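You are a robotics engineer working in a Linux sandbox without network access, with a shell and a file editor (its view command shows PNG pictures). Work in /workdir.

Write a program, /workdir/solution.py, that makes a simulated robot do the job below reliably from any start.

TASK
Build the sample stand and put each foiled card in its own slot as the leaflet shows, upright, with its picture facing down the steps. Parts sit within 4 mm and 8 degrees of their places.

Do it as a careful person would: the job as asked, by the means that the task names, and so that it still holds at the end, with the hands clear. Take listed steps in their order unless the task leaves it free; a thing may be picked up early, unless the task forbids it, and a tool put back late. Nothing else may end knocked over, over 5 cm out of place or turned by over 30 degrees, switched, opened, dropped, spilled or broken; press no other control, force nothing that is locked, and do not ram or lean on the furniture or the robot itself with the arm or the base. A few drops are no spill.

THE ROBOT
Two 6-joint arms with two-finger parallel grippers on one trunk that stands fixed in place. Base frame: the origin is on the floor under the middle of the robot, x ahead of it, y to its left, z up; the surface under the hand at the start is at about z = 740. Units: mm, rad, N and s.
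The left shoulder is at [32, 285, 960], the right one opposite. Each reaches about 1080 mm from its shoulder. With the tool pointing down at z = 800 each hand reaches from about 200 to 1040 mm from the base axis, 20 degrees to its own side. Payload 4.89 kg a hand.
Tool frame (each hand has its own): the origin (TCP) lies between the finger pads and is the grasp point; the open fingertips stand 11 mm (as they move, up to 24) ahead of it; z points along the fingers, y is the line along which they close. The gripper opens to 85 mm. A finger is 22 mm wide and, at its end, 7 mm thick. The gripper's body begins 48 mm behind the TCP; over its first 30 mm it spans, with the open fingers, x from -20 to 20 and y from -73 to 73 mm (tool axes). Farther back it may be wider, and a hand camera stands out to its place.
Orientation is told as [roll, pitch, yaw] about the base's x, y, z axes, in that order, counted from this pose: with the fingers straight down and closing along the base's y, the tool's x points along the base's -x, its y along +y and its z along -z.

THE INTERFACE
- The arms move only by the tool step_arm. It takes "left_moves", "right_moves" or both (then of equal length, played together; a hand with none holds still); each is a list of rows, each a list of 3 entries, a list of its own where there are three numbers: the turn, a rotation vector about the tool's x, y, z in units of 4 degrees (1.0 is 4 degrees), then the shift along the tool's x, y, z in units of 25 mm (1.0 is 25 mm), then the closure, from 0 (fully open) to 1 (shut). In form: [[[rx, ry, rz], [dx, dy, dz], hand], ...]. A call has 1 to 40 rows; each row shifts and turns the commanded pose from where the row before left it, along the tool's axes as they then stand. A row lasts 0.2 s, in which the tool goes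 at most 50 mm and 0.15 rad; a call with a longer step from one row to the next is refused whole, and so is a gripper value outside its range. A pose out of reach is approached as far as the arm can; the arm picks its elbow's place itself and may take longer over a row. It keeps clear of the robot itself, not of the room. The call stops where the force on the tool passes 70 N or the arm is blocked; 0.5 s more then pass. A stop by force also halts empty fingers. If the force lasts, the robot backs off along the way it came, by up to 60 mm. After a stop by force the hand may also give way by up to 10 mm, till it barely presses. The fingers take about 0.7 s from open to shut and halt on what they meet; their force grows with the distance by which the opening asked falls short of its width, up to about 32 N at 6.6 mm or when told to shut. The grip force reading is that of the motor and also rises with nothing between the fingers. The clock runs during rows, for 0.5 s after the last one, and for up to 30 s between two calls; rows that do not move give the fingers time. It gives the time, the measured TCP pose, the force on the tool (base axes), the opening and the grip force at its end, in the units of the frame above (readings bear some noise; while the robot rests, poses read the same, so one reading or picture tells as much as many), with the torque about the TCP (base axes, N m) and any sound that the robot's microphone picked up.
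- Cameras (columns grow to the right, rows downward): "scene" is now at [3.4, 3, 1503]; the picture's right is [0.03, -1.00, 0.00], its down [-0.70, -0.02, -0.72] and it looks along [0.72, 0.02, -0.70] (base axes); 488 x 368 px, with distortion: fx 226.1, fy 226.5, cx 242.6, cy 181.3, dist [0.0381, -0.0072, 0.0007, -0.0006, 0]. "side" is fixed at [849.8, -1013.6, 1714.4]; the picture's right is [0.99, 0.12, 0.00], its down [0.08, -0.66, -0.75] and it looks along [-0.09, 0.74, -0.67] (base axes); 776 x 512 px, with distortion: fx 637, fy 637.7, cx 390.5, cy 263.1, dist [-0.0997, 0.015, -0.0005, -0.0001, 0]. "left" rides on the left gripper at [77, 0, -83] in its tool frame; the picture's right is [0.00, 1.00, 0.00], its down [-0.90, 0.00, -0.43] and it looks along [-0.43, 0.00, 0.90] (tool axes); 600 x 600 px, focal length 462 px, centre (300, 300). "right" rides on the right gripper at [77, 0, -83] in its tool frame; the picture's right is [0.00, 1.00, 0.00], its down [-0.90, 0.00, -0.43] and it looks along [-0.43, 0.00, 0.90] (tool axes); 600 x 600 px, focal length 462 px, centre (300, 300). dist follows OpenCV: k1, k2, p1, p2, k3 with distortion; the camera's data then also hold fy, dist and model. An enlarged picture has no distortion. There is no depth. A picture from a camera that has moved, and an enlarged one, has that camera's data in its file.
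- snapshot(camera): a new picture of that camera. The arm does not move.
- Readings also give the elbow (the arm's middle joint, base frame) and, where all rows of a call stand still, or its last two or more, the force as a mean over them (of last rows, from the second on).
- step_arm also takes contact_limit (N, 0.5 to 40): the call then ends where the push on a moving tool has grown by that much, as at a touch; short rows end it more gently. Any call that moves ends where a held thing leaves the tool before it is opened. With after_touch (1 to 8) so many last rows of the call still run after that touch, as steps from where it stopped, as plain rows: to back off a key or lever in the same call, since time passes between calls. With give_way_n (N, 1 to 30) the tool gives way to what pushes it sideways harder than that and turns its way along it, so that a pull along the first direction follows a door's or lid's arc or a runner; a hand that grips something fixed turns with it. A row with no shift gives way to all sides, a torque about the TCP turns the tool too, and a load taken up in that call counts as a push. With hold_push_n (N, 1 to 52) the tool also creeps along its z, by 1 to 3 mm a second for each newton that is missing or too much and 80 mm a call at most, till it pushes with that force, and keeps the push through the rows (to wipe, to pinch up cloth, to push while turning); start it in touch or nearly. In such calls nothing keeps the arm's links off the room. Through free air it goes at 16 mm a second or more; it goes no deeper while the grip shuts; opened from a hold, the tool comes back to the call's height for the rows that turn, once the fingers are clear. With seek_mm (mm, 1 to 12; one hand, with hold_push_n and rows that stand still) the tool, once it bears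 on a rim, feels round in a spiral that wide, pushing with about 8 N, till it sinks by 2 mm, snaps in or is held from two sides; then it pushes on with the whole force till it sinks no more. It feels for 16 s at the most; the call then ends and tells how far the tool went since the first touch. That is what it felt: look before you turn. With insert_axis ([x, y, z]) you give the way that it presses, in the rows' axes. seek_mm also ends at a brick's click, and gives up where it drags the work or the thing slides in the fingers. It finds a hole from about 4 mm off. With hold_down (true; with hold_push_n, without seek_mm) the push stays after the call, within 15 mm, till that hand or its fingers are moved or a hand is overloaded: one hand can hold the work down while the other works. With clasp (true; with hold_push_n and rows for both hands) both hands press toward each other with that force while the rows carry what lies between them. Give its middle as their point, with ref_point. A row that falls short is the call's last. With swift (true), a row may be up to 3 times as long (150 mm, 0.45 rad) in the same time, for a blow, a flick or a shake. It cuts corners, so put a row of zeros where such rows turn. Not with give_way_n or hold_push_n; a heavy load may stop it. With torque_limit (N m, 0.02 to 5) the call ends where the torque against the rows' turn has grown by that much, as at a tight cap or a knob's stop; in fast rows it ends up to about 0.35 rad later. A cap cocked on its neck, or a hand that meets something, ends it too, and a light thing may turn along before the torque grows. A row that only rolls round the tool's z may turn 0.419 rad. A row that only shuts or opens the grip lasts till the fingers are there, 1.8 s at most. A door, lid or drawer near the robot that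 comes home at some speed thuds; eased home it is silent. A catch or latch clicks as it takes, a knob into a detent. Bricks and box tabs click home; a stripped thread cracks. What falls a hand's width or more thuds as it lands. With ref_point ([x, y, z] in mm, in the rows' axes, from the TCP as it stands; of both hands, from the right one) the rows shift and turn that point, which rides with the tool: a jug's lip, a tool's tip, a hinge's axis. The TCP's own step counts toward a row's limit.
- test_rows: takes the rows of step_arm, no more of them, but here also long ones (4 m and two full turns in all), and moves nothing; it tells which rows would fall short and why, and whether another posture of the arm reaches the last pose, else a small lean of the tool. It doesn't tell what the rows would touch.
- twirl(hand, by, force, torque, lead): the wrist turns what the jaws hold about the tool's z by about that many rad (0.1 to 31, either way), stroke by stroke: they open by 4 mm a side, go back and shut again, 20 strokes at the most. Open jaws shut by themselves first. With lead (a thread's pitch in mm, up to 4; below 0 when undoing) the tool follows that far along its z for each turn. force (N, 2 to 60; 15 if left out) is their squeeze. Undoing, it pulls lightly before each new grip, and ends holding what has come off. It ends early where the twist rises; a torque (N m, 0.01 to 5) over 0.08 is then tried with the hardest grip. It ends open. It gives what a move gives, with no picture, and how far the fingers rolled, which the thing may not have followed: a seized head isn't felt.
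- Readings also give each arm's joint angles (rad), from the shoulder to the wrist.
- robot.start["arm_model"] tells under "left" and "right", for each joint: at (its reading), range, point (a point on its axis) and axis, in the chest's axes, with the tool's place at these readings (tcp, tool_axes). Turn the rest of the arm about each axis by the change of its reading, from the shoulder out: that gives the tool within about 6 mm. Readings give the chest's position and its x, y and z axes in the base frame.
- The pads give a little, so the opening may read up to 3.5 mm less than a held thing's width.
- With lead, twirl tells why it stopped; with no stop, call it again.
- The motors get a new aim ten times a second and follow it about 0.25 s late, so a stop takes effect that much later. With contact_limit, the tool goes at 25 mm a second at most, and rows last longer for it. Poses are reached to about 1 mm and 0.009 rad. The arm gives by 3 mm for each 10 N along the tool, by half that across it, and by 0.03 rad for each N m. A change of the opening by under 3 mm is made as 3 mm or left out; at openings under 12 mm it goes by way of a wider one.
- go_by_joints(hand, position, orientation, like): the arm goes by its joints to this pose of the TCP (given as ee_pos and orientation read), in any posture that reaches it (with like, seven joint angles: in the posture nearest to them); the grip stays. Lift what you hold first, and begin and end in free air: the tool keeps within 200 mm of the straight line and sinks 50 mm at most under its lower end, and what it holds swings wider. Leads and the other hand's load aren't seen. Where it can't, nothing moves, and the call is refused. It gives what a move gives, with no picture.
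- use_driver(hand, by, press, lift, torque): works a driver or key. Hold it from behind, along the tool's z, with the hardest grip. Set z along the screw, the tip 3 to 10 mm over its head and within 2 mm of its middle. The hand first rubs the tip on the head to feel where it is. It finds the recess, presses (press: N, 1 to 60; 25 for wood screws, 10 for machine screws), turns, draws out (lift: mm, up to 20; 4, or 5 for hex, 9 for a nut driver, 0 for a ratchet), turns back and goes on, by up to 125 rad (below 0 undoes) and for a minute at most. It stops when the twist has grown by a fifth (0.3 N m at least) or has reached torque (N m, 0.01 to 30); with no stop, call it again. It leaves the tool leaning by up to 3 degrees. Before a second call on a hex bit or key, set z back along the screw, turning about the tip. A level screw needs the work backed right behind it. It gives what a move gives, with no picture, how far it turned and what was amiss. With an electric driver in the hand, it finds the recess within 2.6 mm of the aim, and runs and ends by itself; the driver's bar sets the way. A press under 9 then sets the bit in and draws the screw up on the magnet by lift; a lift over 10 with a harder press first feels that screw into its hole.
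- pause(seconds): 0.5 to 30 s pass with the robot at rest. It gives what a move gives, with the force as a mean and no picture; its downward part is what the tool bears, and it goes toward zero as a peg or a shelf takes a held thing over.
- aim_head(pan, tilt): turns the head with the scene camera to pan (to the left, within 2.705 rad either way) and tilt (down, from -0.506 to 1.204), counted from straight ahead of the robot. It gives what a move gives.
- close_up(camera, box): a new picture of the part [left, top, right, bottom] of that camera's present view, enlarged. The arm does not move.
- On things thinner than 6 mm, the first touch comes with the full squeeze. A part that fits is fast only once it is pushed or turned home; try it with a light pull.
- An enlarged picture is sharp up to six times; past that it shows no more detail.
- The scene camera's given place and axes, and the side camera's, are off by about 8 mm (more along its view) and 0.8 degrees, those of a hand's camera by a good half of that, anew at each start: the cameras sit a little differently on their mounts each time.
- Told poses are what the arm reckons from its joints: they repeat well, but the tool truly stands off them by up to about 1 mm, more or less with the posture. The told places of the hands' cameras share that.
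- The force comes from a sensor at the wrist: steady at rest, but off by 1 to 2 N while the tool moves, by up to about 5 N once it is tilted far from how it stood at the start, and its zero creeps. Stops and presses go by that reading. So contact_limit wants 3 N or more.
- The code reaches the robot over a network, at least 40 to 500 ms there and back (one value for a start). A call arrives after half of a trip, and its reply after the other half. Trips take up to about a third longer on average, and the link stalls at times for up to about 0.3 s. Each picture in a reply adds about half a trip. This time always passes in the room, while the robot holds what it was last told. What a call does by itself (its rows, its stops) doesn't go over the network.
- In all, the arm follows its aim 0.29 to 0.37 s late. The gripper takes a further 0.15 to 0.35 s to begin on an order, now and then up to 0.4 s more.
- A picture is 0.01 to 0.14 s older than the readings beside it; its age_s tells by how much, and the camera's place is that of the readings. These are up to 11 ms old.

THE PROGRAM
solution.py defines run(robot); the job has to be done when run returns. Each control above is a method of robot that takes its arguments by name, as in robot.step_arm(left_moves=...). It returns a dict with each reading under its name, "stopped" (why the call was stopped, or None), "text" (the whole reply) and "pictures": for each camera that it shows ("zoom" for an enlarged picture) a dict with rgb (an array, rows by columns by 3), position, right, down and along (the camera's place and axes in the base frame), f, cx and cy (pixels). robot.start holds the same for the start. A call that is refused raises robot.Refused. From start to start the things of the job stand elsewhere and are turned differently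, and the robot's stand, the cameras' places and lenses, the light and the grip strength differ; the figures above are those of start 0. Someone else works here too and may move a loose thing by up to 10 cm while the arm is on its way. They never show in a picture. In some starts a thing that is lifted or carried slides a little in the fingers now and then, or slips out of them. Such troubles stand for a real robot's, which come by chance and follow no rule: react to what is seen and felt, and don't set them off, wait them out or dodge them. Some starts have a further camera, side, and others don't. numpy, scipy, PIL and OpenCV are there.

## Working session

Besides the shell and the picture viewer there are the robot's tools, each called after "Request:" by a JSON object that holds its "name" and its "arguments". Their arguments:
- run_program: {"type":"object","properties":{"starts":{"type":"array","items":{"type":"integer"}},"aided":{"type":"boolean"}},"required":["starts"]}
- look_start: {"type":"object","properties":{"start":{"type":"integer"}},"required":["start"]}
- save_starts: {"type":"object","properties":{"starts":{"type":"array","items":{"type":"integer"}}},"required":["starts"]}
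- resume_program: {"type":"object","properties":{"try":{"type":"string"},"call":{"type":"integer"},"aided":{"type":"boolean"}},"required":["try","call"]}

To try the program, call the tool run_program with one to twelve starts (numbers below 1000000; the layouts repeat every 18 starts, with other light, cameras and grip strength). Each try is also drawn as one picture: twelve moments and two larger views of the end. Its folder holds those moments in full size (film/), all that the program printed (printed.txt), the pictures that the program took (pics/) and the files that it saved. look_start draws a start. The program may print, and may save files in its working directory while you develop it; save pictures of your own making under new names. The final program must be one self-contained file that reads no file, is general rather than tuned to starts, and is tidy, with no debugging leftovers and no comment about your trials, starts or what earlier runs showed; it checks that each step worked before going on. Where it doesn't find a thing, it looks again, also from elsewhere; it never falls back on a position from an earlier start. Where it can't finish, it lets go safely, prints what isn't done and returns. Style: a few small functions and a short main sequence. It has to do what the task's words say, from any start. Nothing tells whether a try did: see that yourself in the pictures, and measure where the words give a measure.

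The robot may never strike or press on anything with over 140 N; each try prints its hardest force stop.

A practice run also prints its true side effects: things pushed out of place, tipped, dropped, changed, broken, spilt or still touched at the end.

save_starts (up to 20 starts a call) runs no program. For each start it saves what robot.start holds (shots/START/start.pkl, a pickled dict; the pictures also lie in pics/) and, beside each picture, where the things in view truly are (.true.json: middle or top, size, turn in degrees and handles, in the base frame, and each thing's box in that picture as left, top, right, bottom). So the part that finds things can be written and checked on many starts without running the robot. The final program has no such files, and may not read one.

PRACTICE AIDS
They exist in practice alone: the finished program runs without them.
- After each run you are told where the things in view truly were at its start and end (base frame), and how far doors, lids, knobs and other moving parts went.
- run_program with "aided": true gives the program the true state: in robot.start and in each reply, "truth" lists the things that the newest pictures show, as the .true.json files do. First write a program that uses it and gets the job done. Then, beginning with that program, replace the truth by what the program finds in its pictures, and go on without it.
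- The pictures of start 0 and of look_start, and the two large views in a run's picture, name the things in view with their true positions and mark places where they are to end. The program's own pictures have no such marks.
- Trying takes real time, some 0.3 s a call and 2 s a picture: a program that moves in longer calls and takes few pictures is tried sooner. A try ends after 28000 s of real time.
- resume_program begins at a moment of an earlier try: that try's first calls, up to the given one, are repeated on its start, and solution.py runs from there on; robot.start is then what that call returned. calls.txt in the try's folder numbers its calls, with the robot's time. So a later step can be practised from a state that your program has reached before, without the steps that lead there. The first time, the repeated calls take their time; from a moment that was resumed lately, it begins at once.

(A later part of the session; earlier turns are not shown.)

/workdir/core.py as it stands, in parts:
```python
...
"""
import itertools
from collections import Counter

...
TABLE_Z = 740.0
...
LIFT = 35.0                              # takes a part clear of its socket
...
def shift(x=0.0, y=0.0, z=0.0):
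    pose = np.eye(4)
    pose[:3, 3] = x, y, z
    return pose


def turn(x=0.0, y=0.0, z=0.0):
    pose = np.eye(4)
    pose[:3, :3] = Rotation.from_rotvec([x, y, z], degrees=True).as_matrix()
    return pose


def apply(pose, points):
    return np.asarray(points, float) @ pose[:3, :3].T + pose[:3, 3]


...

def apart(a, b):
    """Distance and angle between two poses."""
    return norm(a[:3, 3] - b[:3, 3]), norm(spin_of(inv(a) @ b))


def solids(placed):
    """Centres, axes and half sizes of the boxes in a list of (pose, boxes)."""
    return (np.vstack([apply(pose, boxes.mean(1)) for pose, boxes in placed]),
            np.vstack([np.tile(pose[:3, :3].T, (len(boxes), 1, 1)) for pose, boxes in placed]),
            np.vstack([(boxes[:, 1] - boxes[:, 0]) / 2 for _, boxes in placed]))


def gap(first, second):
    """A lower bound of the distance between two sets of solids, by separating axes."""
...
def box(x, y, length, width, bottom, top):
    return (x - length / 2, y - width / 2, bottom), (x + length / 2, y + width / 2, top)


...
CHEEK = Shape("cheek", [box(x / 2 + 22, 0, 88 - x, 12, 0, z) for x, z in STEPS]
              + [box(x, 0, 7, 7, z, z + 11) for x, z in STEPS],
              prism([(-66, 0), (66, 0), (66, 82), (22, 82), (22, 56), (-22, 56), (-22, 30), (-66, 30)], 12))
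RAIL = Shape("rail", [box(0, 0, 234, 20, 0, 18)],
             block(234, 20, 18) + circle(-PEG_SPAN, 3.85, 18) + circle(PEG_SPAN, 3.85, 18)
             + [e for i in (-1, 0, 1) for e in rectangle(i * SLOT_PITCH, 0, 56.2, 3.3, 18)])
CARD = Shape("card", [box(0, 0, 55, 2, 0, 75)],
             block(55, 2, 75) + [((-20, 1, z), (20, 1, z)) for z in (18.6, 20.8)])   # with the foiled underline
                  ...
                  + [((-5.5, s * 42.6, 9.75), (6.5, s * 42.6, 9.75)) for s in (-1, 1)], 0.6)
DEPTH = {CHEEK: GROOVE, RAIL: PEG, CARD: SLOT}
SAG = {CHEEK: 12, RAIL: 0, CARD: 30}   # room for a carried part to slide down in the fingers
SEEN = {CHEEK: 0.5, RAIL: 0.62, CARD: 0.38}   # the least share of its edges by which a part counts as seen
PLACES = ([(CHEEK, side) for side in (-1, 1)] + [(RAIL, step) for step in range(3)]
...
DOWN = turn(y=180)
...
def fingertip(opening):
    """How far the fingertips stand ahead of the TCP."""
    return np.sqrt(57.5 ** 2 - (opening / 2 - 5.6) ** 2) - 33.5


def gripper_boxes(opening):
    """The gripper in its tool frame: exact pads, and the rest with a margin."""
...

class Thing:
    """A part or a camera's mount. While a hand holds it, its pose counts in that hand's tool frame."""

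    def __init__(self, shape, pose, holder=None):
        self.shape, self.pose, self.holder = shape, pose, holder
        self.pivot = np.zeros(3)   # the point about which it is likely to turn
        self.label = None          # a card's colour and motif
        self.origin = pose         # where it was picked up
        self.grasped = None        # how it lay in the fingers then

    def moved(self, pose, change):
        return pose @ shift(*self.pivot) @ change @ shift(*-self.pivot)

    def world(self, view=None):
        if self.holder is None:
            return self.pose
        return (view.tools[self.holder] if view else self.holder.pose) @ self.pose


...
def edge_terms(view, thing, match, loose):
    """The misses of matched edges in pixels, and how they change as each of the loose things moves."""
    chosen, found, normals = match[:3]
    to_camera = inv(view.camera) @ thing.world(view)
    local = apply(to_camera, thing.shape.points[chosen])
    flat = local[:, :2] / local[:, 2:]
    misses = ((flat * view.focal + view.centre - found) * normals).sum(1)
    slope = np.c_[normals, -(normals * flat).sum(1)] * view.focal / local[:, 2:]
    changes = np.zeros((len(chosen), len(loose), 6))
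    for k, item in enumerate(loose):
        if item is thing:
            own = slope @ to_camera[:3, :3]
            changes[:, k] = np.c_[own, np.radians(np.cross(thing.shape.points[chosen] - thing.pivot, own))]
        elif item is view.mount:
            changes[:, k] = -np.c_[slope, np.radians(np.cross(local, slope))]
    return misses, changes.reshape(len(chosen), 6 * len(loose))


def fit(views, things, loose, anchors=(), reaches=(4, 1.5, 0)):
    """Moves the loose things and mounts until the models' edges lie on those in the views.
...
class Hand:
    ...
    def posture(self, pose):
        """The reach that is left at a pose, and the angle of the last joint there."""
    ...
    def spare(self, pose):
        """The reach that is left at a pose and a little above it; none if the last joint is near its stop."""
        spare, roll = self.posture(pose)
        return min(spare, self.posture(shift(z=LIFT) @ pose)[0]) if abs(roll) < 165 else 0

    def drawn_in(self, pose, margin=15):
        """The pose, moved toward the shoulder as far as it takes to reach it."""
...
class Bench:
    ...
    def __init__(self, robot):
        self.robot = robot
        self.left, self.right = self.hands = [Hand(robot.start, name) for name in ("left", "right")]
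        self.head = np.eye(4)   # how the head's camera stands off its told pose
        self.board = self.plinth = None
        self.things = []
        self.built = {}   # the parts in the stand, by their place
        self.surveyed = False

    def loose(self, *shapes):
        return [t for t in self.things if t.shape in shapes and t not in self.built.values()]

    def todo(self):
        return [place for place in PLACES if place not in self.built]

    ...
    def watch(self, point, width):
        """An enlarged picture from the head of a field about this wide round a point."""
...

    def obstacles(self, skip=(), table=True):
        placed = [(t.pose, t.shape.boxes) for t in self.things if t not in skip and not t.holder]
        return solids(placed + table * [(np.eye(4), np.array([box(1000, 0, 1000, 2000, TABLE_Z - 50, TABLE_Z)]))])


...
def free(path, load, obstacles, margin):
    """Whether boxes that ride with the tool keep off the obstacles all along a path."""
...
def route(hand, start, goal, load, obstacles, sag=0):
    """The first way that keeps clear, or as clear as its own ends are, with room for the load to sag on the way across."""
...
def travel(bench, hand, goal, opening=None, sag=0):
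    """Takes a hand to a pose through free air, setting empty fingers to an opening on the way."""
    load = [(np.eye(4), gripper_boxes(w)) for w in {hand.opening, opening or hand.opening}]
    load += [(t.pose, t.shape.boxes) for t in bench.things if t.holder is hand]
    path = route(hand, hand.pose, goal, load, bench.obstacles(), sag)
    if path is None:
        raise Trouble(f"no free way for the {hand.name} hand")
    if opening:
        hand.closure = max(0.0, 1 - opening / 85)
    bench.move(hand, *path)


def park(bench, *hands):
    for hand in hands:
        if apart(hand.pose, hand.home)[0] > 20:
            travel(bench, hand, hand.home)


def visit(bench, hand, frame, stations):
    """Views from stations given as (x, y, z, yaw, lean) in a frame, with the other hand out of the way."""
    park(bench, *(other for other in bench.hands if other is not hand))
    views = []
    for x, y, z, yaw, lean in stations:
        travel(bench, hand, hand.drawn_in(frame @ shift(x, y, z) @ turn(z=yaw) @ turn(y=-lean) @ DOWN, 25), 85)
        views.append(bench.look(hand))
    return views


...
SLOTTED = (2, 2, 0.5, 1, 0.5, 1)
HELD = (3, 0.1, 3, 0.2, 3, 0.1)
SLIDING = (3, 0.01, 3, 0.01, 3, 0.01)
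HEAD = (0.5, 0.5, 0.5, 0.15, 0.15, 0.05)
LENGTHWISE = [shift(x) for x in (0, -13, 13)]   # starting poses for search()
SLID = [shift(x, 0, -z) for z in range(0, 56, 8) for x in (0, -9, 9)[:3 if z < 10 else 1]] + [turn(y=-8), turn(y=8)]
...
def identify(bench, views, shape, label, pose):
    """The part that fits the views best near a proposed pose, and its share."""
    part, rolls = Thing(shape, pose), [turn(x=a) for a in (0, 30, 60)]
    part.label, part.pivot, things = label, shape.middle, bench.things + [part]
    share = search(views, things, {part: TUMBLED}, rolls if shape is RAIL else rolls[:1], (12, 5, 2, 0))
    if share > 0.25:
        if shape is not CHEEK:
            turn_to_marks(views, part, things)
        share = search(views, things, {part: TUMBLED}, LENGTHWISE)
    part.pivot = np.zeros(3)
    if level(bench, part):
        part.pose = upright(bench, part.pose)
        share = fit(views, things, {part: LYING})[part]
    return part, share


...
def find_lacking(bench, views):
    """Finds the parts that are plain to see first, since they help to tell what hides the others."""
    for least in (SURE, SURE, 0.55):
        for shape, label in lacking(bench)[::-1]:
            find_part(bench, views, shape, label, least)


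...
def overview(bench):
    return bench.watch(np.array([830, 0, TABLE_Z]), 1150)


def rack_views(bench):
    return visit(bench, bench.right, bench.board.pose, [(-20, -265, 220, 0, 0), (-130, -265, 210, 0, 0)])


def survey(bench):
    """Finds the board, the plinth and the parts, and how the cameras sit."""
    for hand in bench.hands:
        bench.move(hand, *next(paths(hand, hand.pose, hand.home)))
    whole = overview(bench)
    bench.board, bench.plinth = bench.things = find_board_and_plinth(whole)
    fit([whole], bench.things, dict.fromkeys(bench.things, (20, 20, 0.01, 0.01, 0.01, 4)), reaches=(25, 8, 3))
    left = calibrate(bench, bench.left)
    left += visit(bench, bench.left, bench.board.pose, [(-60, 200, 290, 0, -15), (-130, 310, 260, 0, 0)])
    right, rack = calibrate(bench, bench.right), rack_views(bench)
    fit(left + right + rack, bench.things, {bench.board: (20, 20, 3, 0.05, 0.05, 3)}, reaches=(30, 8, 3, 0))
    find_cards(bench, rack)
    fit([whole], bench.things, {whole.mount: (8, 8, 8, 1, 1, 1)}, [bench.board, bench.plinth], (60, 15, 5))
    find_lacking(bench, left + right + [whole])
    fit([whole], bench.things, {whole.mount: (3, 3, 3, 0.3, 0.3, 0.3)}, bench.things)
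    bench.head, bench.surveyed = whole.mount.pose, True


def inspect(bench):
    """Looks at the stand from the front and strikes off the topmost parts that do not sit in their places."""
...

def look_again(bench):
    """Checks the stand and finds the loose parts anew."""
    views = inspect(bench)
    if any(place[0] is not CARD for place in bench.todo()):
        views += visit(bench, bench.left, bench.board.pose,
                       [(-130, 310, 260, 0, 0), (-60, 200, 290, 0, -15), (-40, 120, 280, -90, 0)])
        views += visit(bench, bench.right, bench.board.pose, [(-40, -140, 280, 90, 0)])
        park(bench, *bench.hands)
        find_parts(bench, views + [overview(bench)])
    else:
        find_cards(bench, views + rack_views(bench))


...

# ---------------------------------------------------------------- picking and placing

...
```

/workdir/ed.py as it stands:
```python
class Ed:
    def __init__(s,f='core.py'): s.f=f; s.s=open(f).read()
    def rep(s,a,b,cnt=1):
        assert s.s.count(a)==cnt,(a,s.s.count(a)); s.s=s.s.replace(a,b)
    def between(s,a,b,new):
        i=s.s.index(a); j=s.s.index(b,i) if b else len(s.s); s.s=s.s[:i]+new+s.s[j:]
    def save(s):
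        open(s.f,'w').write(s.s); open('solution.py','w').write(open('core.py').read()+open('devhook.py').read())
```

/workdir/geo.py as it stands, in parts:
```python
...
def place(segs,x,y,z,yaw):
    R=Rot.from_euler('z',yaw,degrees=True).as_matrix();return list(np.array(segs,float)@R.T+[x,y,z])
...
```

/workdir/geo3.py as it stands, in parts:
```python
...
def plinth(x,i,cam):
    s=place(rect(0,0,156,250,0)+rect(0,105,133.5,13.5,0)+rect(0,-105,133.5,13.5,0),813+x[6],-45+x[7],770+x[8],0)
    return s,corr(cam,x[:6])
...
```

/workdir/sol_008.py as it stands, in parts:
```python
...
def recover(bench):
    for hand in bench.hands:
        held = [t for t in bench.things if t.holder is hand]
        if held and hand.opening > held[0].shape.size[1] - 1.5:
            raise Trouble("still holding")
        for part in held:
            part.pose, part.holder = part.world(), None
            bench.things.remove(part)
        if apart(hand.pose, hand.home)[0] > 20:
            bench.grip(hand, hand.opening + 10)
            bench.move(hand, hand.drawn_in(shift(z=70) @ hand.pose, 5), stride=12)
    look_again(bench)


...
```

View /workdir/start0/pics/000_side.png

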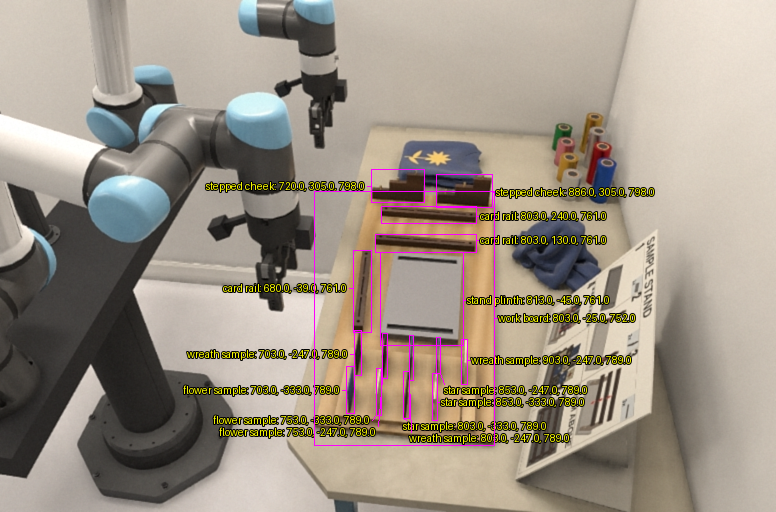

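```bash
cd /workdir && for r in runs/012_* runs/011_*; do echo "== $r"; grep -E "cheek\*|feel went|seek|felt|SEATED|PLAN" $r/printed.txt | awk '/PLAN rail/{exit} {print}' | grep -E "cheek\*|STOP|felt|seek|miss" | sed -E 's/\| cam.*//; s/\| plinth.*//; s/F \[.*\] T \[.*\]//; s/feel went \[[^]]*\]//' | grep -vE "left 0\.[0-9]+ +miss" | cut -c1-110 | tr -s ' ' | head -14; done 2>&1 | head -150
```

```text
== runs/012_start2016
 #35 search(2 views) cheek* 0.75 d=-0.49 0.00 -0.84 0.00 -0.37 -0.00
 #35 fit(2 views) cheek* 0.80 d=0.42 0.13 0.17 -0.07 -0.99 -0.12 
 #39 fit(3 views) cheek* 0.83 d=0.16 0.00 -0.11 -0.07 -0.23 -0.02 
 #43 left 1.48 miss -1.74 | -0.15 0.23
 #44 left 6.41 miss -1.45 | -0.00 0.47
 #46 left 1.46 miss 1.15 | -0.81 0.99
 #59 search(2 views) cheek* 0.85 d=-0.37 0.00 1.00 -0.00 -0.44 -0.00
 #59 fit(2 views) cheek* 0.89 d=0.02 0.05 -0.09 -0.07 0.09 -0.03 
 #63 fit(3 views) cheek* 0.84 d=-0.01 0.01 0.01 -0.04 0.13 0.01 
 #68 left 2.34 miss 0.31 | -0.30 0.27
== runs/012_start2017
 #35 search(2 views) cheek* 0.83 d=-0.51 0.00 0.94 -0.00 0.23 -0.00
 #35 fit(2 views) cheek* 0.85 d=0.22 0.09 -0.28 -0.28 -0.37 -0.03 
 #39 fit(3 views) cheek* 0.88 d=0.07 0.02 -1.00 -0.08 0.65 0.02 
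 #44 left 1.45 miss 0.56 | 0.77 0.66
 #57 search(2 views) cheek* 0.76 d=0.30 0.00 0.15 0.00 1.17 -0.00
 #57 fit(2 views) cheek* 0.82 d=0.04 0.05 -0.16 0.09 0.06 -0.03 
 #61 fit(3 views) cheek* 0.85 d=0.18 0.02 -1.17 0.01 0.68 -0.03 
 #66 left 7.82 miss -0.36 | 0.32 0.04
== runs/012_start2018
 #35 search(2 views) cheek* 0.43 d=-0.99 0.00 0.82 0.00 0.36 -0.00
 #35 fit(2 views) cheek* 0.57 d=0.53 0.11 -0.34 -0.02 -0.53 -0.10 
 #39 fit(3 views) cheek* 0.58 d=-0.16 0.01 0.20 -0.09 -0.25 -0.02 
 #43 left 1.16 miss 0.43 | -0.04 -0.65
 #57 search(2 views) cheek* 0.81 d=0.37 0.00 -1.49 -0.00 1.53 0.00
 #57 fit(2 views) cheek* 0.83 d=0.08 0.03 -0.33 -0.07 0.22 0.04 
 #61 fit(3 views) cheek* 0.75 d=0.24 0.01 -0.73 0.04 0.47 -0.03 
 #65 left 1.24 miss -0.45 | 0.04 -0.20
 #66 left 5.87 miss 0.65 | 0.24 -0.00
== runs/012_start2019
 #35 search(2 views) cheek* 0.79 d=-0.39 -0.00 0.55 0.00 -0.97 0.00
 #35 fit(2 views) cheek* 0.69 d=0.18 0.01 -1.35 -0.05 0.93 -0.01 
 #39 fit(3 views) cheek* 0.79 d=-0.01 -0.04 -0.02 0.08 0.05 -0.03 
 #44 left 1.26 miss -0.16 | -0.05 0.08
 #57 search(2 views) cheek* 0.87 d=-0.23 0.00 0.56 -0.00 -0.41 -0.00
 #57 fit(2 views) cheek* 0.91 d=-0.06 0.03 -0.06 -0.09 0.25 -0.00 
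 #61 fit(3 views) cheek* 0.89 d=0.03 0.00 -0.02 0.01 0.05 -0.01 
 #66 left 1.25 miss 0.01 | -0.14 0.34
== runs/012_start2020
 #35 search(2 views) cheek* 0.74 d=0.37 0.00 0.83 -0.00 -0.05 -0.00
 #35 fit(2 views) cheek* 0.78 d=0.18 0.04 -0.14 -0.11 0.14 -0.03 
 #39 fit(3 views) cheek* 0.84 d=-0.27 -0.04 -0.45 -0.09 0.75 0.03 
 #40 left 1.00 miss -0.02 | 0.28 0.29
 #44 left 1.71 miss -0.21 | -0.25 -0.37
 #57 search(2 views) cheek* 0.84 d=-0.30 -0.00 0.63 -0.00 -0.65 0.00
 #57 fit(2 views) cheek* 0.86 d=0.01 0.00 -0.06 -0.03 0.07 0.05 
 #61 fit(3 views) cheek* 0.75 d=0.03 0.01 -0.09 -0.03 0.03 0.01 
 #66 left 1.89 miss 0.44 | 0.25 -0.16
== runs/012_start2021
 #35 search(2 views) cheek* 0.81 d=-0.18 0.00 0.54 -0.00 -1.16 -0.00
 #35 fit(2 views) cheek* 0.76 d=0.30 0.04 -0.42 -0.03 -0.28 -0.05 
 #39 fit(3 views) cheek* 0.82 d=0.01 -0.01 -0.15 -0.01 0.12 -0.01 
 #43 left 1.25 miss 0.69 | -0.13 -0.24
 #44 left 7.99 miss 0.74 | 0.27 0.16
 #46 left 1.57 miss 2.06 | -0.17 0.01
 #59 search(2 views) cheek* 0.85 d=-0.21 0.00 0.07 -0.00 0.48 -0.00
 #59 fit(2 views) cheek* 0.87 d=0.09 0.02 -0.13 -0.10 -0.01 0.01 
 #63 fit(3 views) cheek* 0.84 d=0.30 0.00 -0.24 -0.04 -0.21 0.04 
== runs/012_start2022
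 #34 search(2 views) cheek* 0.84 d=-0.10 -0.00 1.00 -0.00 -1.01 0.00
 #34 fit(2 views) cheek* 0.84 d=0.26 0.03 -0.99 -0.24 0.44 0.00 
 #38 fit(3 views) cheek* 0.84 d=-0.14 -0.02 -0.43 -0.15 0.72 0.02 
 #42 left 1.61 miss -0.81 | 0.45 -0.17
 #58 search(2 views) cheek* 0.74 d=-0.10 0.00 0.58 0.00 -0.50 -0.00
 #58 fit(2 views) cheek* 0.77 d=0.04 0.02 -0.07 -0.01 0.04 -0.04 
 #62 fit(3 views) cheek* 0.73 d=0.09 0.06 -0.10 -0.15 0.03 0.00 
== runs/012_start2023
 #35 search(2 views) cheek* 0.75 d=-0.41 0.00 0.92 -0.00 -0.13 -0.00
 #35 fit(2 views) cheek* 0.82 d=0.78 0.12 -0.18 0.01 -1.25 -0.17 
 #39 fit(3 views) cheek* 0.81 d=-0.13 -0.04 0.02 -0.01 0.27 0.01 
 #43 left 1.89 miss -1.22 | -0.33 -0.11
 #58 search(2 views) cheek* 0.69 d=0.48 0.00 0.55 -0.00 0.25 -0.00
 #58 fit(2 views) cheek* 0.74 d=0.31 0.06 -0.28 -0.14 -0.14 -0.00 
 #62 fit(3 views) cheek* 0.80 d=0.53 0.07 -0.34 -0.07 -0.31 -0.02 
 #64 left 1.02 miss 0.29 | -0.15 0.34
 #66 left 2.27 miss -0.13 | -0.05 0.45
 #68 left 4.06 miss 2.07 | -0.15 0.35
 #72 search(2 views) cheek* 0.62 d=0.49 0.00 0.97 0.00 4.34 -0.00
 #72 fit(2 views) cheek* 0.79 d=0.12 0.02 -0.51 0.07 0.11 -0.04 
 #76 fit(3 views) cheek* 0.75 d=0.00 -0.04 0.12 -0.03 0.38 0.05 
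 #81 left 8.56 miss 0.08 | 0.13 0.02
== runs/012_start2024
 #35 search(2 views) cheek* 0.78 d=-0.26 0.00 0.35 0.00 -0.47 -0.00
 #35 fit(2 views) cheek* 0.82 d=0.22 0.10 -0.13 -0.07 -0.15 -0.15 
 #39 fit(3 views) cheek* 0.84 d=1.41 0.01 -3.97 0.11 1.61 -0.06 
 #43 left 1.59 miss -1.23 | -0.12 0.55
 #44 left 5.81 miss -0.98 | 0.15 0.68
 #59 search(2 views) cheek* 0.74 d=0.40 0.00 0.35 -0.00 1.00 -0.00
 #59 fit(2 views) cheek* 0.82 d=0.14 0.12 -0.25 -0.08 0.12 -0.04 
 #63 fit(3 views) cheek* 0.74 d=0.07 0.00 -0.03 -0.00 0.01 0.00 
 #67 left 1.03 miss -0.32 | 0.13 0.34
== runs/012_start2025
 #60 search(2 views) cheek* 0.65 d=2.43 0.00 -2.81 0.00 2.09 -0.00
 #60 fit(2 views) cheek* 0.69 d=-1.36 0.07 0.69 0.02 -1.33 -0.08 
 #64 fit(3 views) cheek* 0.70 d=0.20 -0.01 0.12 -0.07 -0.45 -0.03 
 #65 left 1.04 miss 0.10 | -0.15 0.12
 #66 left 1.00 miss 0.15 | -0.25 0.02
 #69 left 7.34 miss 1.15 | -0.05 0.22
 #84 search(2 views) cheek* 0.69 d=0.62 0.00 -0.20 0.00 1.22 -0.00
 #84 fit(2 views) cheek* 0.75 d=0.01 0.08 0.07 -0.03 -0.07 -0.02 
 #88 fit(3 views) cheek* 0.76 d=0.10 0.02 -0.82 -0.05 0.54 0.01 
 #93 left 6.14 miss -0.60 | -0.37 -0.20
 #95 left 1.54 miss -4.67 | -2.52 2.31
== runs/011_start100
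 #34 search(2 views) cheek* 0.79 d=-0.46 -0.00 0.68 0.00 -0.22 -0.00
 #34 fit(2 views) cheek* 0.79 d=0.09 -0.03 -0.07 0.15 -0.13 -0.01 
 #38 fit(3 views) cheek* 0.77 d=0.19 0.00 0.05 0.02 -0.24 0.01 
 #43 left 6.40 miss 1.26 | -0.42 -0.17
 #59 search(2 views) cheek* 0.80 d=-0.26 0.00 0.40 0.00 -0.59 -0.00
 #59 fit(2 views) cheek* 0.81 d=0.13 0.01 -0.08 0.10 -0.08 -0.04 
 #63 fit(3 views) cheek* 0.77 d=0.07 0.02 -1.84 0.12 1.76 -0.07 
== runs/011_start102
== runs/011_start106
 #35 search(2 views) cheek* 0.66 d=-0.31 -0.00 1.07 -0.00 -0.86 0.00
 #35 fit(2 views) cheek* 0.72 d=0.36 -0.00 0.39 -0.17 -1.16 0.05 
 #39 fit(3 views) cheek* 0.72 d=0.16 0.03 -0.49 -0.01 0.08 -0.03 
 #44 left 8.37 miss 0.22 | -0.12 0.17
 #46 left 1.07 miss 2.70 | 0.19 0.17
 #59 search(2 views) cheek* 0.88 d=-0.06 0.00 -0.15 0.00 1.16 -0.00
 #59 fit(2 views) cheek* 0.91 d=0.08 0.03 -1.33 -0.04 1.01 -0.01 
 #63 fit(3 views) cheek* 0.84 d=0.12 0.01 -0.74 -0.00 0.39 0.00 
 #67 left 1.00 miss -0.26 | -0.18 -0.09
 #68 left 2.57 miss -0.16 | 0.13 0.21
== runs/011_start107
 #35 search(2 views) cheek* 0.76 d=-0.60 -0.00 0.22 -0.00 0.79 -0.00
 #35 fit(2 views) cheek* 0.79 d=-0.00 -0.03 0.03 -0.05 -0.06 -0.05 
 #39 fit(3 views) cheek* 0.70 d=0.42 0.03 -0.63 -0.01 -0.07 -0.06 
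 #44 left 1.19 miss 0.47 | 0.46 -0.53
 #57 search(2 views) cheek* 0.82 d=-0.09 0.00 0.89 0.00 -1.08 -0.00
 #57 fit(2 views) cheek* 0.85 d=0.02 0.04 -0.05 0.06 -0.03 -0.04 
 #61 fit(3 views) cheek* 0.78 d=-0.01 0.01 0.03 0.11 0.10 -0.03 
 #66 left 2.31 miss 0.51 | -0.20 0.04
== runs/011_start5
 #35 search(2 views) cheek* 0.78 d=-0.03 -0.00 0.16 -0.00 -0.96 0.00
 #35 fit(2 views) cheek* 0.77 d=0.31 0.01 -0.12 -0.17 -0.43 0.01 
 #39 fit(3 views) cheek* 0.92 d=0.04 0.02 -1.36 -0.12 1.18 -0.00 
 #44 left 1.91 miss 0.17 | 0.00 0.06
 #57 search(2 views) cheek* 0.85 d=-0.12 0.00 0.43 0.00 0.26 -0.00
 #57 fit(2 views) cheek* 0.88 d=-0.07 0.04 0.01 -0.04 -0.30 -0.02 
 #61 fit(3 views) cheek* 0.84 d=0.07 -0.01 -0.09 -0.02 0.04 0.02 
 #66 left 1.26 miss 0.60 | -0.27 0.12
```

```bash
cd /workdir && cp core.py core_v6_mid.py && python3 tplan.py $(seq 0 17) > /tmp/plan_old.txt 2>&1; cat /tmp/plan_old.txt | cut -c1-220; cat > e1.py <<'E'
from ed import Ed
e=Ed()
e.rep('''def apart(a, b):''','''def frame(origin, y, z):
    """A pose from its origin, the direction of its y axis and roughly that of its z axis."""
    axes = np.array([np.cross(y, z), y, np.cross(np.cross(y, z), y)])
    pose = shift(*origin)
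    pose[:3, :3] = axes.T / norm(axes, axis=1)
    return pose


def apart(a, b):''')
e.rep('''        self.pivot = np.zeros(3)   # the point about which it is likely to turn
''','''        self.pivot = np.eye(4)     # the frame in which it is likely to move
''')
e.rep('''        return pose @ shift(*self.pivot) @ change @ shift(*-self.pivot)''','''        return pose @ self.pivot @ change @ inv(self.pivot)''')
e.rep('''            own = slope @ to_camera[:3, :3]
            changes[:, k] = np.c_[own, np.radians(np.cross(thing.shape.points[chosen] - thing.pivot, own))]
''','''            own, arms = slope @ (to_camera @ thing.pivot)[:3, :3], apply(inv(thing.pivot), thing.shape.points[chosen])
            changes[:, k] = np.c_[own, np.radians(np.cross(arms, own))]
''')
e.rep('''part.label, part.pivot, things = label, shape.middle, bench.things + [part]''','''part.label, part.pivot, things = label, shift(*shape.middle), bench.things + [part]''')
e.rep('''    part.pivot = np.zeros(3)
    if level''','''    part.pivot = np.eye(4)
    if level''')
e.rep('''        """The reach that is left at a pose and a little above it; none if the last joint is near its stop."""
        spare, roll = self.posture(pose)
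        return min(spare, self.posture(shift(z=LIFT) @ pose)[0]) if abs(roll) < 165 else 0
''','''        """The reach that is left at a pose and a little above it; none if the wrist would lie low or near a stop."""
        if pose[2, 2] > -0.49:
            return 0
        spare, roll = self.posture(pose)
        return min(spare, self.posture(shift(z=LIFT) @ pose)[0]) if abs(roll) < 165 else 0

    def strain(self, pose):
        """The cost of a pose that is near the end of the arm's reach."""
        spare = self.spare(pose)
        return max(0, 40 - spare) ** 2 / 30 if spare > 5 else np.inf
''')
e.rep('''        self.surveyed = False
''','''        self.focus = None   # where a part was last handled or found
        self.surveyed = False

    def other(self, hand):
        return self.right if hand is self.left else self.left
''')
e.rep('''    def obstacles(self, skip=(), table=True):
        placed = [(t.pose, t.shape.boxes) for t in self.things if t not in skip and not t.holder]
        return solids(placed + table * [(np.eye(4), np.array([box(1000, 0, 1000, 2000, TABLE_Z - 50, TABLE_Z)]))])
''','''    def obstacles(self, skip, hands=()):
        placed = [(t.world(), t.shape.boxes) for t in self.things if t not in skip]
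        return solids(placed + [(hand.pose, gripper_boxes(hand.opening)) for hand in hands] + [(np.eye(4), TABLE)])
''')
e.rep('''DEPTH = {CHEEK''','''TABLE = np.array([box(1000, 0, 1000, 2000, TABLE_Z - 50, TABLE_Z)])
DEPTH = {CHEEK''')
e.rep('''SEEN = {CHEEK''','''APPROACH = {CHEEK: 64, RAIL: 24, CARD: 62}   # how far the fingers back off to be clear of a part
SEEN = {CHEEK''')
e.rep('''    load = [(np.eye(4), gripper_boxes(w)) for w in {hand.opening, opening or hand.opening}]
    load += [(t.pose, t.shape.boxes) for t in bench.things if t.holder is hand]
    path = route(hand, hand.pose, goal, load, bench.obstacles(), sag)
''','''    held = [t for t in bench.things if t.holder is hand]
    load = gripper(hand.opening, opening or hand.opening) + [(t.pose, t.shape.boxes) for t in held]
    path = route(hand, hand.pose, goal, load, bench.obstacles(held, [bench.other(hand)]), sag)
''')
e.rep('''class Thing:''','''def gripper(*openings):
    """The gripper at these openings as a load: a list of (pose in the tool frame, boxes)."""
    return [(np.eye(4), gripper_boxes(opening)) for opening in set(openings)]


class Thing:''')
e.rep('''def visit(bench, hand, frame, stations):
    """Views from stations given as (x, y, z, yaw, lean) in a frame, with the other hand out of the way."""
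    park(bench, *(other for other in bench.hands if other is not hand))
''','''def visit(bench, hand, base, stations):
    """Views from stations given as (x, y, z, yaw, lean) from a base, with the other hand out of the way."""
    park(bench, bench.other(hand))
''')
e.rep('hand.drawn_in(frame @ shift(x, y, z)','hand.drawn_in(base @ shift(x, y, z)')
e.rep('''HELD = (3, 0.1, 3, 0.2, 3, 0.1)
SLIDING = (3, 0.01, 3, 0.01, 3, 0.01)
''','''HELD = {CHEEK: (0.02, 0.1, 3, 0.2, 0.02, 0.1), RAIL: (3, 0.1, 3, 0.2, 3, 0.1), CARD: (3, 0.1, 3, 0.2, 3, 0.1)}
''')
e.between('def look_again(bench):','# ---------------------------------------------------------------- picking and placing','''def look_round(bench, point):
    """Views of a point on the table from several sides."""
    stations = [(*apply(turn(z=yaw), (-110, 0, 230)), yaw, 15) for yaw in (-100, 0, 100)] + [(0, 0, 230, 0, -15)]
    views = visit(bench, bench.left if point[1] > 0 else bench.right, shift(*point, TABLE_Z + 12), stations)
    park(bench, *bench.hands)
    return views + [bench.watch(np.r_[point, TABLE_Z + 40], 450)]


def look_again(bench):
    """Checks the stand and the loose parts, and finds anew those that are not where they were."""
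    views = inspect(bench)
    if any(place[0] is not CARD for place in bench.todo()):
        views += visit(bench, bench.left, bench.board.pose, LEFT_STATIONS + [(-40, 120, 280, -90, 0)])
    views += rack_views(bench) + look_round(bench, bench.focus) + [overview(bench)]
    shares = fit(views, bench.things, dict.fromkeys(bench.loose(CHEEK, RAIL, CARD), SLOTTED))
    bench.things = [t for t in bench.things if t not in shares or shares[t] > SEEN[t.shape] + 0.05]
    find_lacking(bench, views)


# ---------------------------------------------------------------- choosing a grip

# For each shape its grips: how awkward it is, a frame whose y is the closing line, the places (x, z) in that frame
# that the fingertips may reach down to, the best first, and how far the tool may lean.
GRIPS = {CHEEK: [(0, turn(), [(10, 24)], 45), (100, turn(), [(10, 24), (48, 10), (48, 55), (-45, 10)], 180),
                 (100, shift(44) @ turn(z=90), [(-3, 58), (3, 58)], 180)],
         RAIL: [(abs(roll), shift(z=9) @ turn(x=roll) @ shift(z=-9), [(x, 3) for x in (0, 30, -30, 60, -60, 100, -100)], 45)
                for roll in (0, 90, -90, 180)],
         CARD: [(0, turn(), [(0, z) for z in (19, 28, 38, 50, 58)], 180),
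                (20, turn(), [(x, z) for z in (33, 8, 58) for x in (-18, 18)], 180)]}


def width(shape, hold):
    """How wide a shape is between the pads of a tool at this pose in its frame."""
    x, y, z = apply(inv(hold), shape.points).T
    return 2 * abs(y[(abs(x) < 11) & (z < 24)]).max(initial=shape.size.min() / 2)


def opening_for(shape, hold):
    return max(14, width(shape, hold) + 9)


@functools.cache
def holds(shape, step=7.5):
    """Tool poses in a shape's frame that hold it by two flat sides, each with how awkward it is, the best first."""
    found = []
    for base, grip, places, most in GRIPS[shape]:
        for (x, z), lean, yaw in itertools.product(places, np.arange(-most, most + 1, step), (0, 180)):
            tips = grip @ shift(x, 0, z + 10 * abs(np.sin(np.radians(lean)))) @ turn(z=yaw) @ turn(y=-lean) @ DOWN
            hold = tips @ shift(z=-fingertip(min(width(shape, tips @ shift(z=-24)), 80)))
            if gap(solids([(hold, gripper_boxes(min(opening_for(shape, hold), 60)))]), solids([(turn(), shape.boxes)])) > 1.5:
                found.append((base + norm(np.subtract((x, z), places[0])) ** 2 / 150 + max(lean, -2 * lean) / 3, hold))
    return sorted(found, key=lambda each: each[0])


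def resting(part):
    """The poses that a part may be gripped as: a rail may be reversed, and rolls square in the closing fingers."""
    if part.shape is not RAIL:
        return [(0, part.pose)]
    return [(2 * abs(roll), shift(z=abs(roll) / 3.3) @ part.pose @ turn(z=yaw) @ shift(z=9) @ turn(x=roll) @ shift(z=-9))
            for yaw in (0, 180) for roll in (0, 10, -10, 20, -20)]


def liftable(shape, pose, others):
    """Whether nothing lies on a part at this pose."""
    return all(gap(solids([(shift(z=z) @ pose, shape.boxes)]), others) > -2 for z in (14, 25, LIFT))


def room(shape, pose, tool, others):
    """Whether the fingers can open and close round a part at a pose without meeting anything else."""
    hold = inv(pose) @ tool
    return free([tool, tool], gripper(width(shape, hold), opening_for(shape, hold)), others, 1)


def can_set(shape, goal, hand, hold, others):
    return hand.spare(goal @ hold) > 5 and room(shape, goal, goal @ hold, others)


def picks(bench, part, goal=None):
    """The hand, the hold and the tool's pose for each way to grip a part and take it to a goal, the easiest first."""
    options, poses, others = [], resting(part), bench.obstacles([part])
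    for (cost, hold), hand in itertools.product(holds(part.shape), bench.hands):
        at_goal = 0 if goal is None else hand.strain(goal @ hold)
        for extra, pose in poses if at_goal < np.inf else ():
            options.append((cost + extra + max(at_goal, hand.strain(pose @ hold)), hand, hold, pose @ hold))
    for cost, hand, hold, tool in sorted((option for option in options if option[0] < np.inf), key=lambda each: each[0]):
        load = gripper(width(part.shape, hold)) + [(inv(hold), part.shape.boxes)]
        if room(part.shape, part.pose, tool, others) and (goal is None or (
                can_set(part.shape, goal, hand, hold, others)
                and route(hand, shift(z=LIFT) @ tool, shift(z=LIFT) @ goal @ hold, load, others, SAG[part.shape]))):
            yield cost, hand, hold, tool


def meeting(bench, shape, first, second):
    """A pose of a part in front of the stand at which the two hands can have these holds on it at once, if any."""
    if first[0] is second[0] or abs(first[1][:3, 2] @ second[1][:3, 2]) > 0.51:
        return None
    left, right = (dict([first[:2], second[:2]])[hand] for hand in bench.hands)
    if gap(*(solids([(hold, gripper_boxes(opening_for(shape, hold)))]) for hold in (left, right))) < 3:
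        return None
    between = frame((left + right)[:3, 3] / 2, (right - left)[:3, 2], -(left + right)[:3, 2])
    for yaw in (0, 30, -30):
        pose = shift(bench.plinth.pose[0, 3] - 120, 0, TABLE_Z + 230) @ turn(z=yaw) @ inv(between)
        if min(bench.left.spare(pose @ left), bench.right.spare(pose @ right)) > 30:
            return pose
    return None


def relay(bench, part, starts, goal):
    """The shortest chain of hands and holds from one of the starts, through hand-overs, to one that suits a goal."""
    shape, others, chains = part.shape, bench.obstacles([part]), [[start] for start in starts]
    ends = [(hand, hold) for _, hold in holds(shape) for hand in bench.hands if can_set(shape, goal, hand, hold, others)]
    for _ in range(3):
        for end, chain in itertools.product(ends, chains):
            if meeting(bench, shape, chain[-1], end) is not None:
                return chain + [end]
        longer = [next((chain + [(hand, hold)] for chain in chains if meeting(bench, shape, chain[-1], (hand, hold)) is not None), None)
                  for _, hold in holds(shape, 45) for hand in bench.hands]
        chains = [chain for chain in longer if chain][:40]
    return None


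def free_spots(bench, part):
    """Places on the board with room to set a part down."""
    others = bench.obstacles([part, bench.board])
    for y, yaw, x in itertools.product((220, 270, 170, 320), (0, 60, 120), (-20, 30, -70)):
        spot = bench.board.pose @ shift(x, y, 12) @ turn(z=yaw)
        if apart(spot, part.world())[0] > 50 and gap(solids([(shift(z=11) @ spot, part.shape.boxes)]), others) > 22:
            yield spot


''')
e.rep('import itertools\n','import functools\nimport itertools\n')
e.rep('''    left += visit(bench, bench.left, bench.board.pose, [(-60, 200, 290, 0, -15), (-130, 310, 260, 0, 0)])''','''    left += visit(bench, bench.left, bench.board.pose, LEFT_STATIONS)''')
e.rep('''LENGTHWISE = [''','''LEFT_STATIONS = [(-60, 200, 290, 0, -15), (-130, 310, 260, 0, 0)]   # over the board's half where the wood lies
LENGTHWISE = [''')
e.save()
E
python3 e1.py
```

```text
0 [803. -25.] l+23(44) l+0(72) l+0@0(66) l+8@-0(43) r+23@0(66) r+0(76) r+0(106) r+0(135) r+0(33) r+0(57) r+0(89) r+23(38) r+8(32) r+0(42) 3s
1 [803.  25.] l+15(50) l+0(78) l+0@0(92) l+0@0(49) l+15@-0(37) r+0(49) r+0(83) r+0(114) r+15(45) r+0(40) r+0(69) r+30(35) r+23(44) r+8(38) 3s
2 [853. -25.] l+38(44) l+8(59) l+8@-0(43) l+23@-0(33) r+38@0(41) r+0(33) r+0(57) r+0(89) r+23(39) r+30(27) r+0(43) r+45(28) r+38(35) r+30(41) 2s
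3 [803. -25.] l+23(44) l+0(72) l+0@0(66) l+8@-0(43) r+23@0(37) r+0(76) r+0(106) r+0(135) r+0(33) r+0(57) r+0(89) r+23(39) r+8(32) r+0(42) 3s
4 [803.  75.] l+8(50) l+0(81) l+0@0(116) l+0@0(72) l+0@30(39) r+8(41) r+0(57) l+0(60) r+23(39) r+8(34) r+0(47) l-15(25) l-7(36) r+15(34) 2s
5 [803. -25.] l+23(44) l+0(72) l+0@0(66) r+15@0(50) l+23@-0(33) r+0(76) r+0(106) r+0(135) r+0(33) r+0(57) r+0(89) r+23(39) r+8(32) r+0(42) 3s
6 [803. -75.] r+23(36) l+0(49) l+0@0(38) r+15@0(81) r+23@0(51) r+0(101) r+0(115) r+0(153) r+0(57) r+0(66) r+0(106) r+15(42) r+0(37) r+0(59) 3s
7 [803. -25.] l+23(43) l+0(72) l+0@0(66) l+8@-0(43) r+23@0(66) r+0(76) r+0(106) r+0(135) r+0(33) r+0(57) r+0(89) r+23(39) r+8(32) r+0(42) 3s
8 [803. -25.] l+23(43) l+0(72) l+0@0(66) l+8@-0(43) [stage [783. 195.]] l+45@0(-131) r+0(76) r+0(106) r+0(135) r+0(33) r+0(57) r+0(89) r+23(39) r+8(32) r+0(42) 3s
9 [803. -25.] l+23(44) l+0(72) l+0@0(66) l+8@-0(43) r+23@0(66) r+0(76) r+0(106) r+0(135) r+0(33) r+0(57) r+0(89) r+23(39) r+8(33) r+0(42) 2s
10 [853. -75.] r+38(37) l+8(37) r+0@0(88) l+38@-0(41) r+30@0(42) r+0(57) r+0(66) r+0(107) r+15(43) r+15(24) r+0(60) r+38(32) r+30(38) r+15(32) 2s
11 [803.  25.] l+15(50) l+0(78) l+0@0(92) l+0@0(49) r+15x10@0(18) r+0(49) r+0(83) r+0(114) r+15(45) r+0(40) r+0(69) r+30(35) r+23(44) r+8(38) 2s
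12 [853. -75.] r+38(37) l+8(37) l+15@-0(36) r+23@0(32) r+23@0(32) r+0(57) r+0(66) r+0(107) r+15(43) r+15(24) r+0(60) r+38(32) r+30(38) r+15(32) 2s
13 [853. -25.] l+38(44) l+8(59) l+8@-0(43) r+23@0(35) r+38@0(32) r+0(33) r+0(57) r+0(89) r+23(39) r+30(27) r+0(43) r+45(28) r+38(35) r+30(40) 3s
14 [853. -25.] l+38(44) l+8(59) r+0@0(67) l+23@-0(33) [stage [833. 195.]] r+8x20@-60(7) r+0(33) r+0(57) r+0(89) r+23(39) r+30(27) r+0(43) r+45(28) r+38(35) r+30(41) 3s
15 [803. -75.] r+23(36) l+0(49) l+0@0(38) r+15@0(47) r+0@-30(49) r+0(101) r+0(115) r+0(153) r+0(56) r+0(66) r+0(106) r+15(42) r+0(37) r+0(58) 4s
16 [803. -25.] l+23(44) l+0(72) l+0@0(66) l+8@-0(43) r+23@0(66) r+0(76) r+0(106) r+0(135) r+0(33) r+0(57) r+0(89) r+23(39) r+8(32) r+0(42) 4s
17 [803. -25.] l+23(43) l+0(72) l+0@0(66) l+8@-0(43) r+23@0(37) r+0(76) r+0(106) r+0(135) r+0(33) r+0(57) r+0(89) r+23(39) r+8(32) r+0(42) 4s
```

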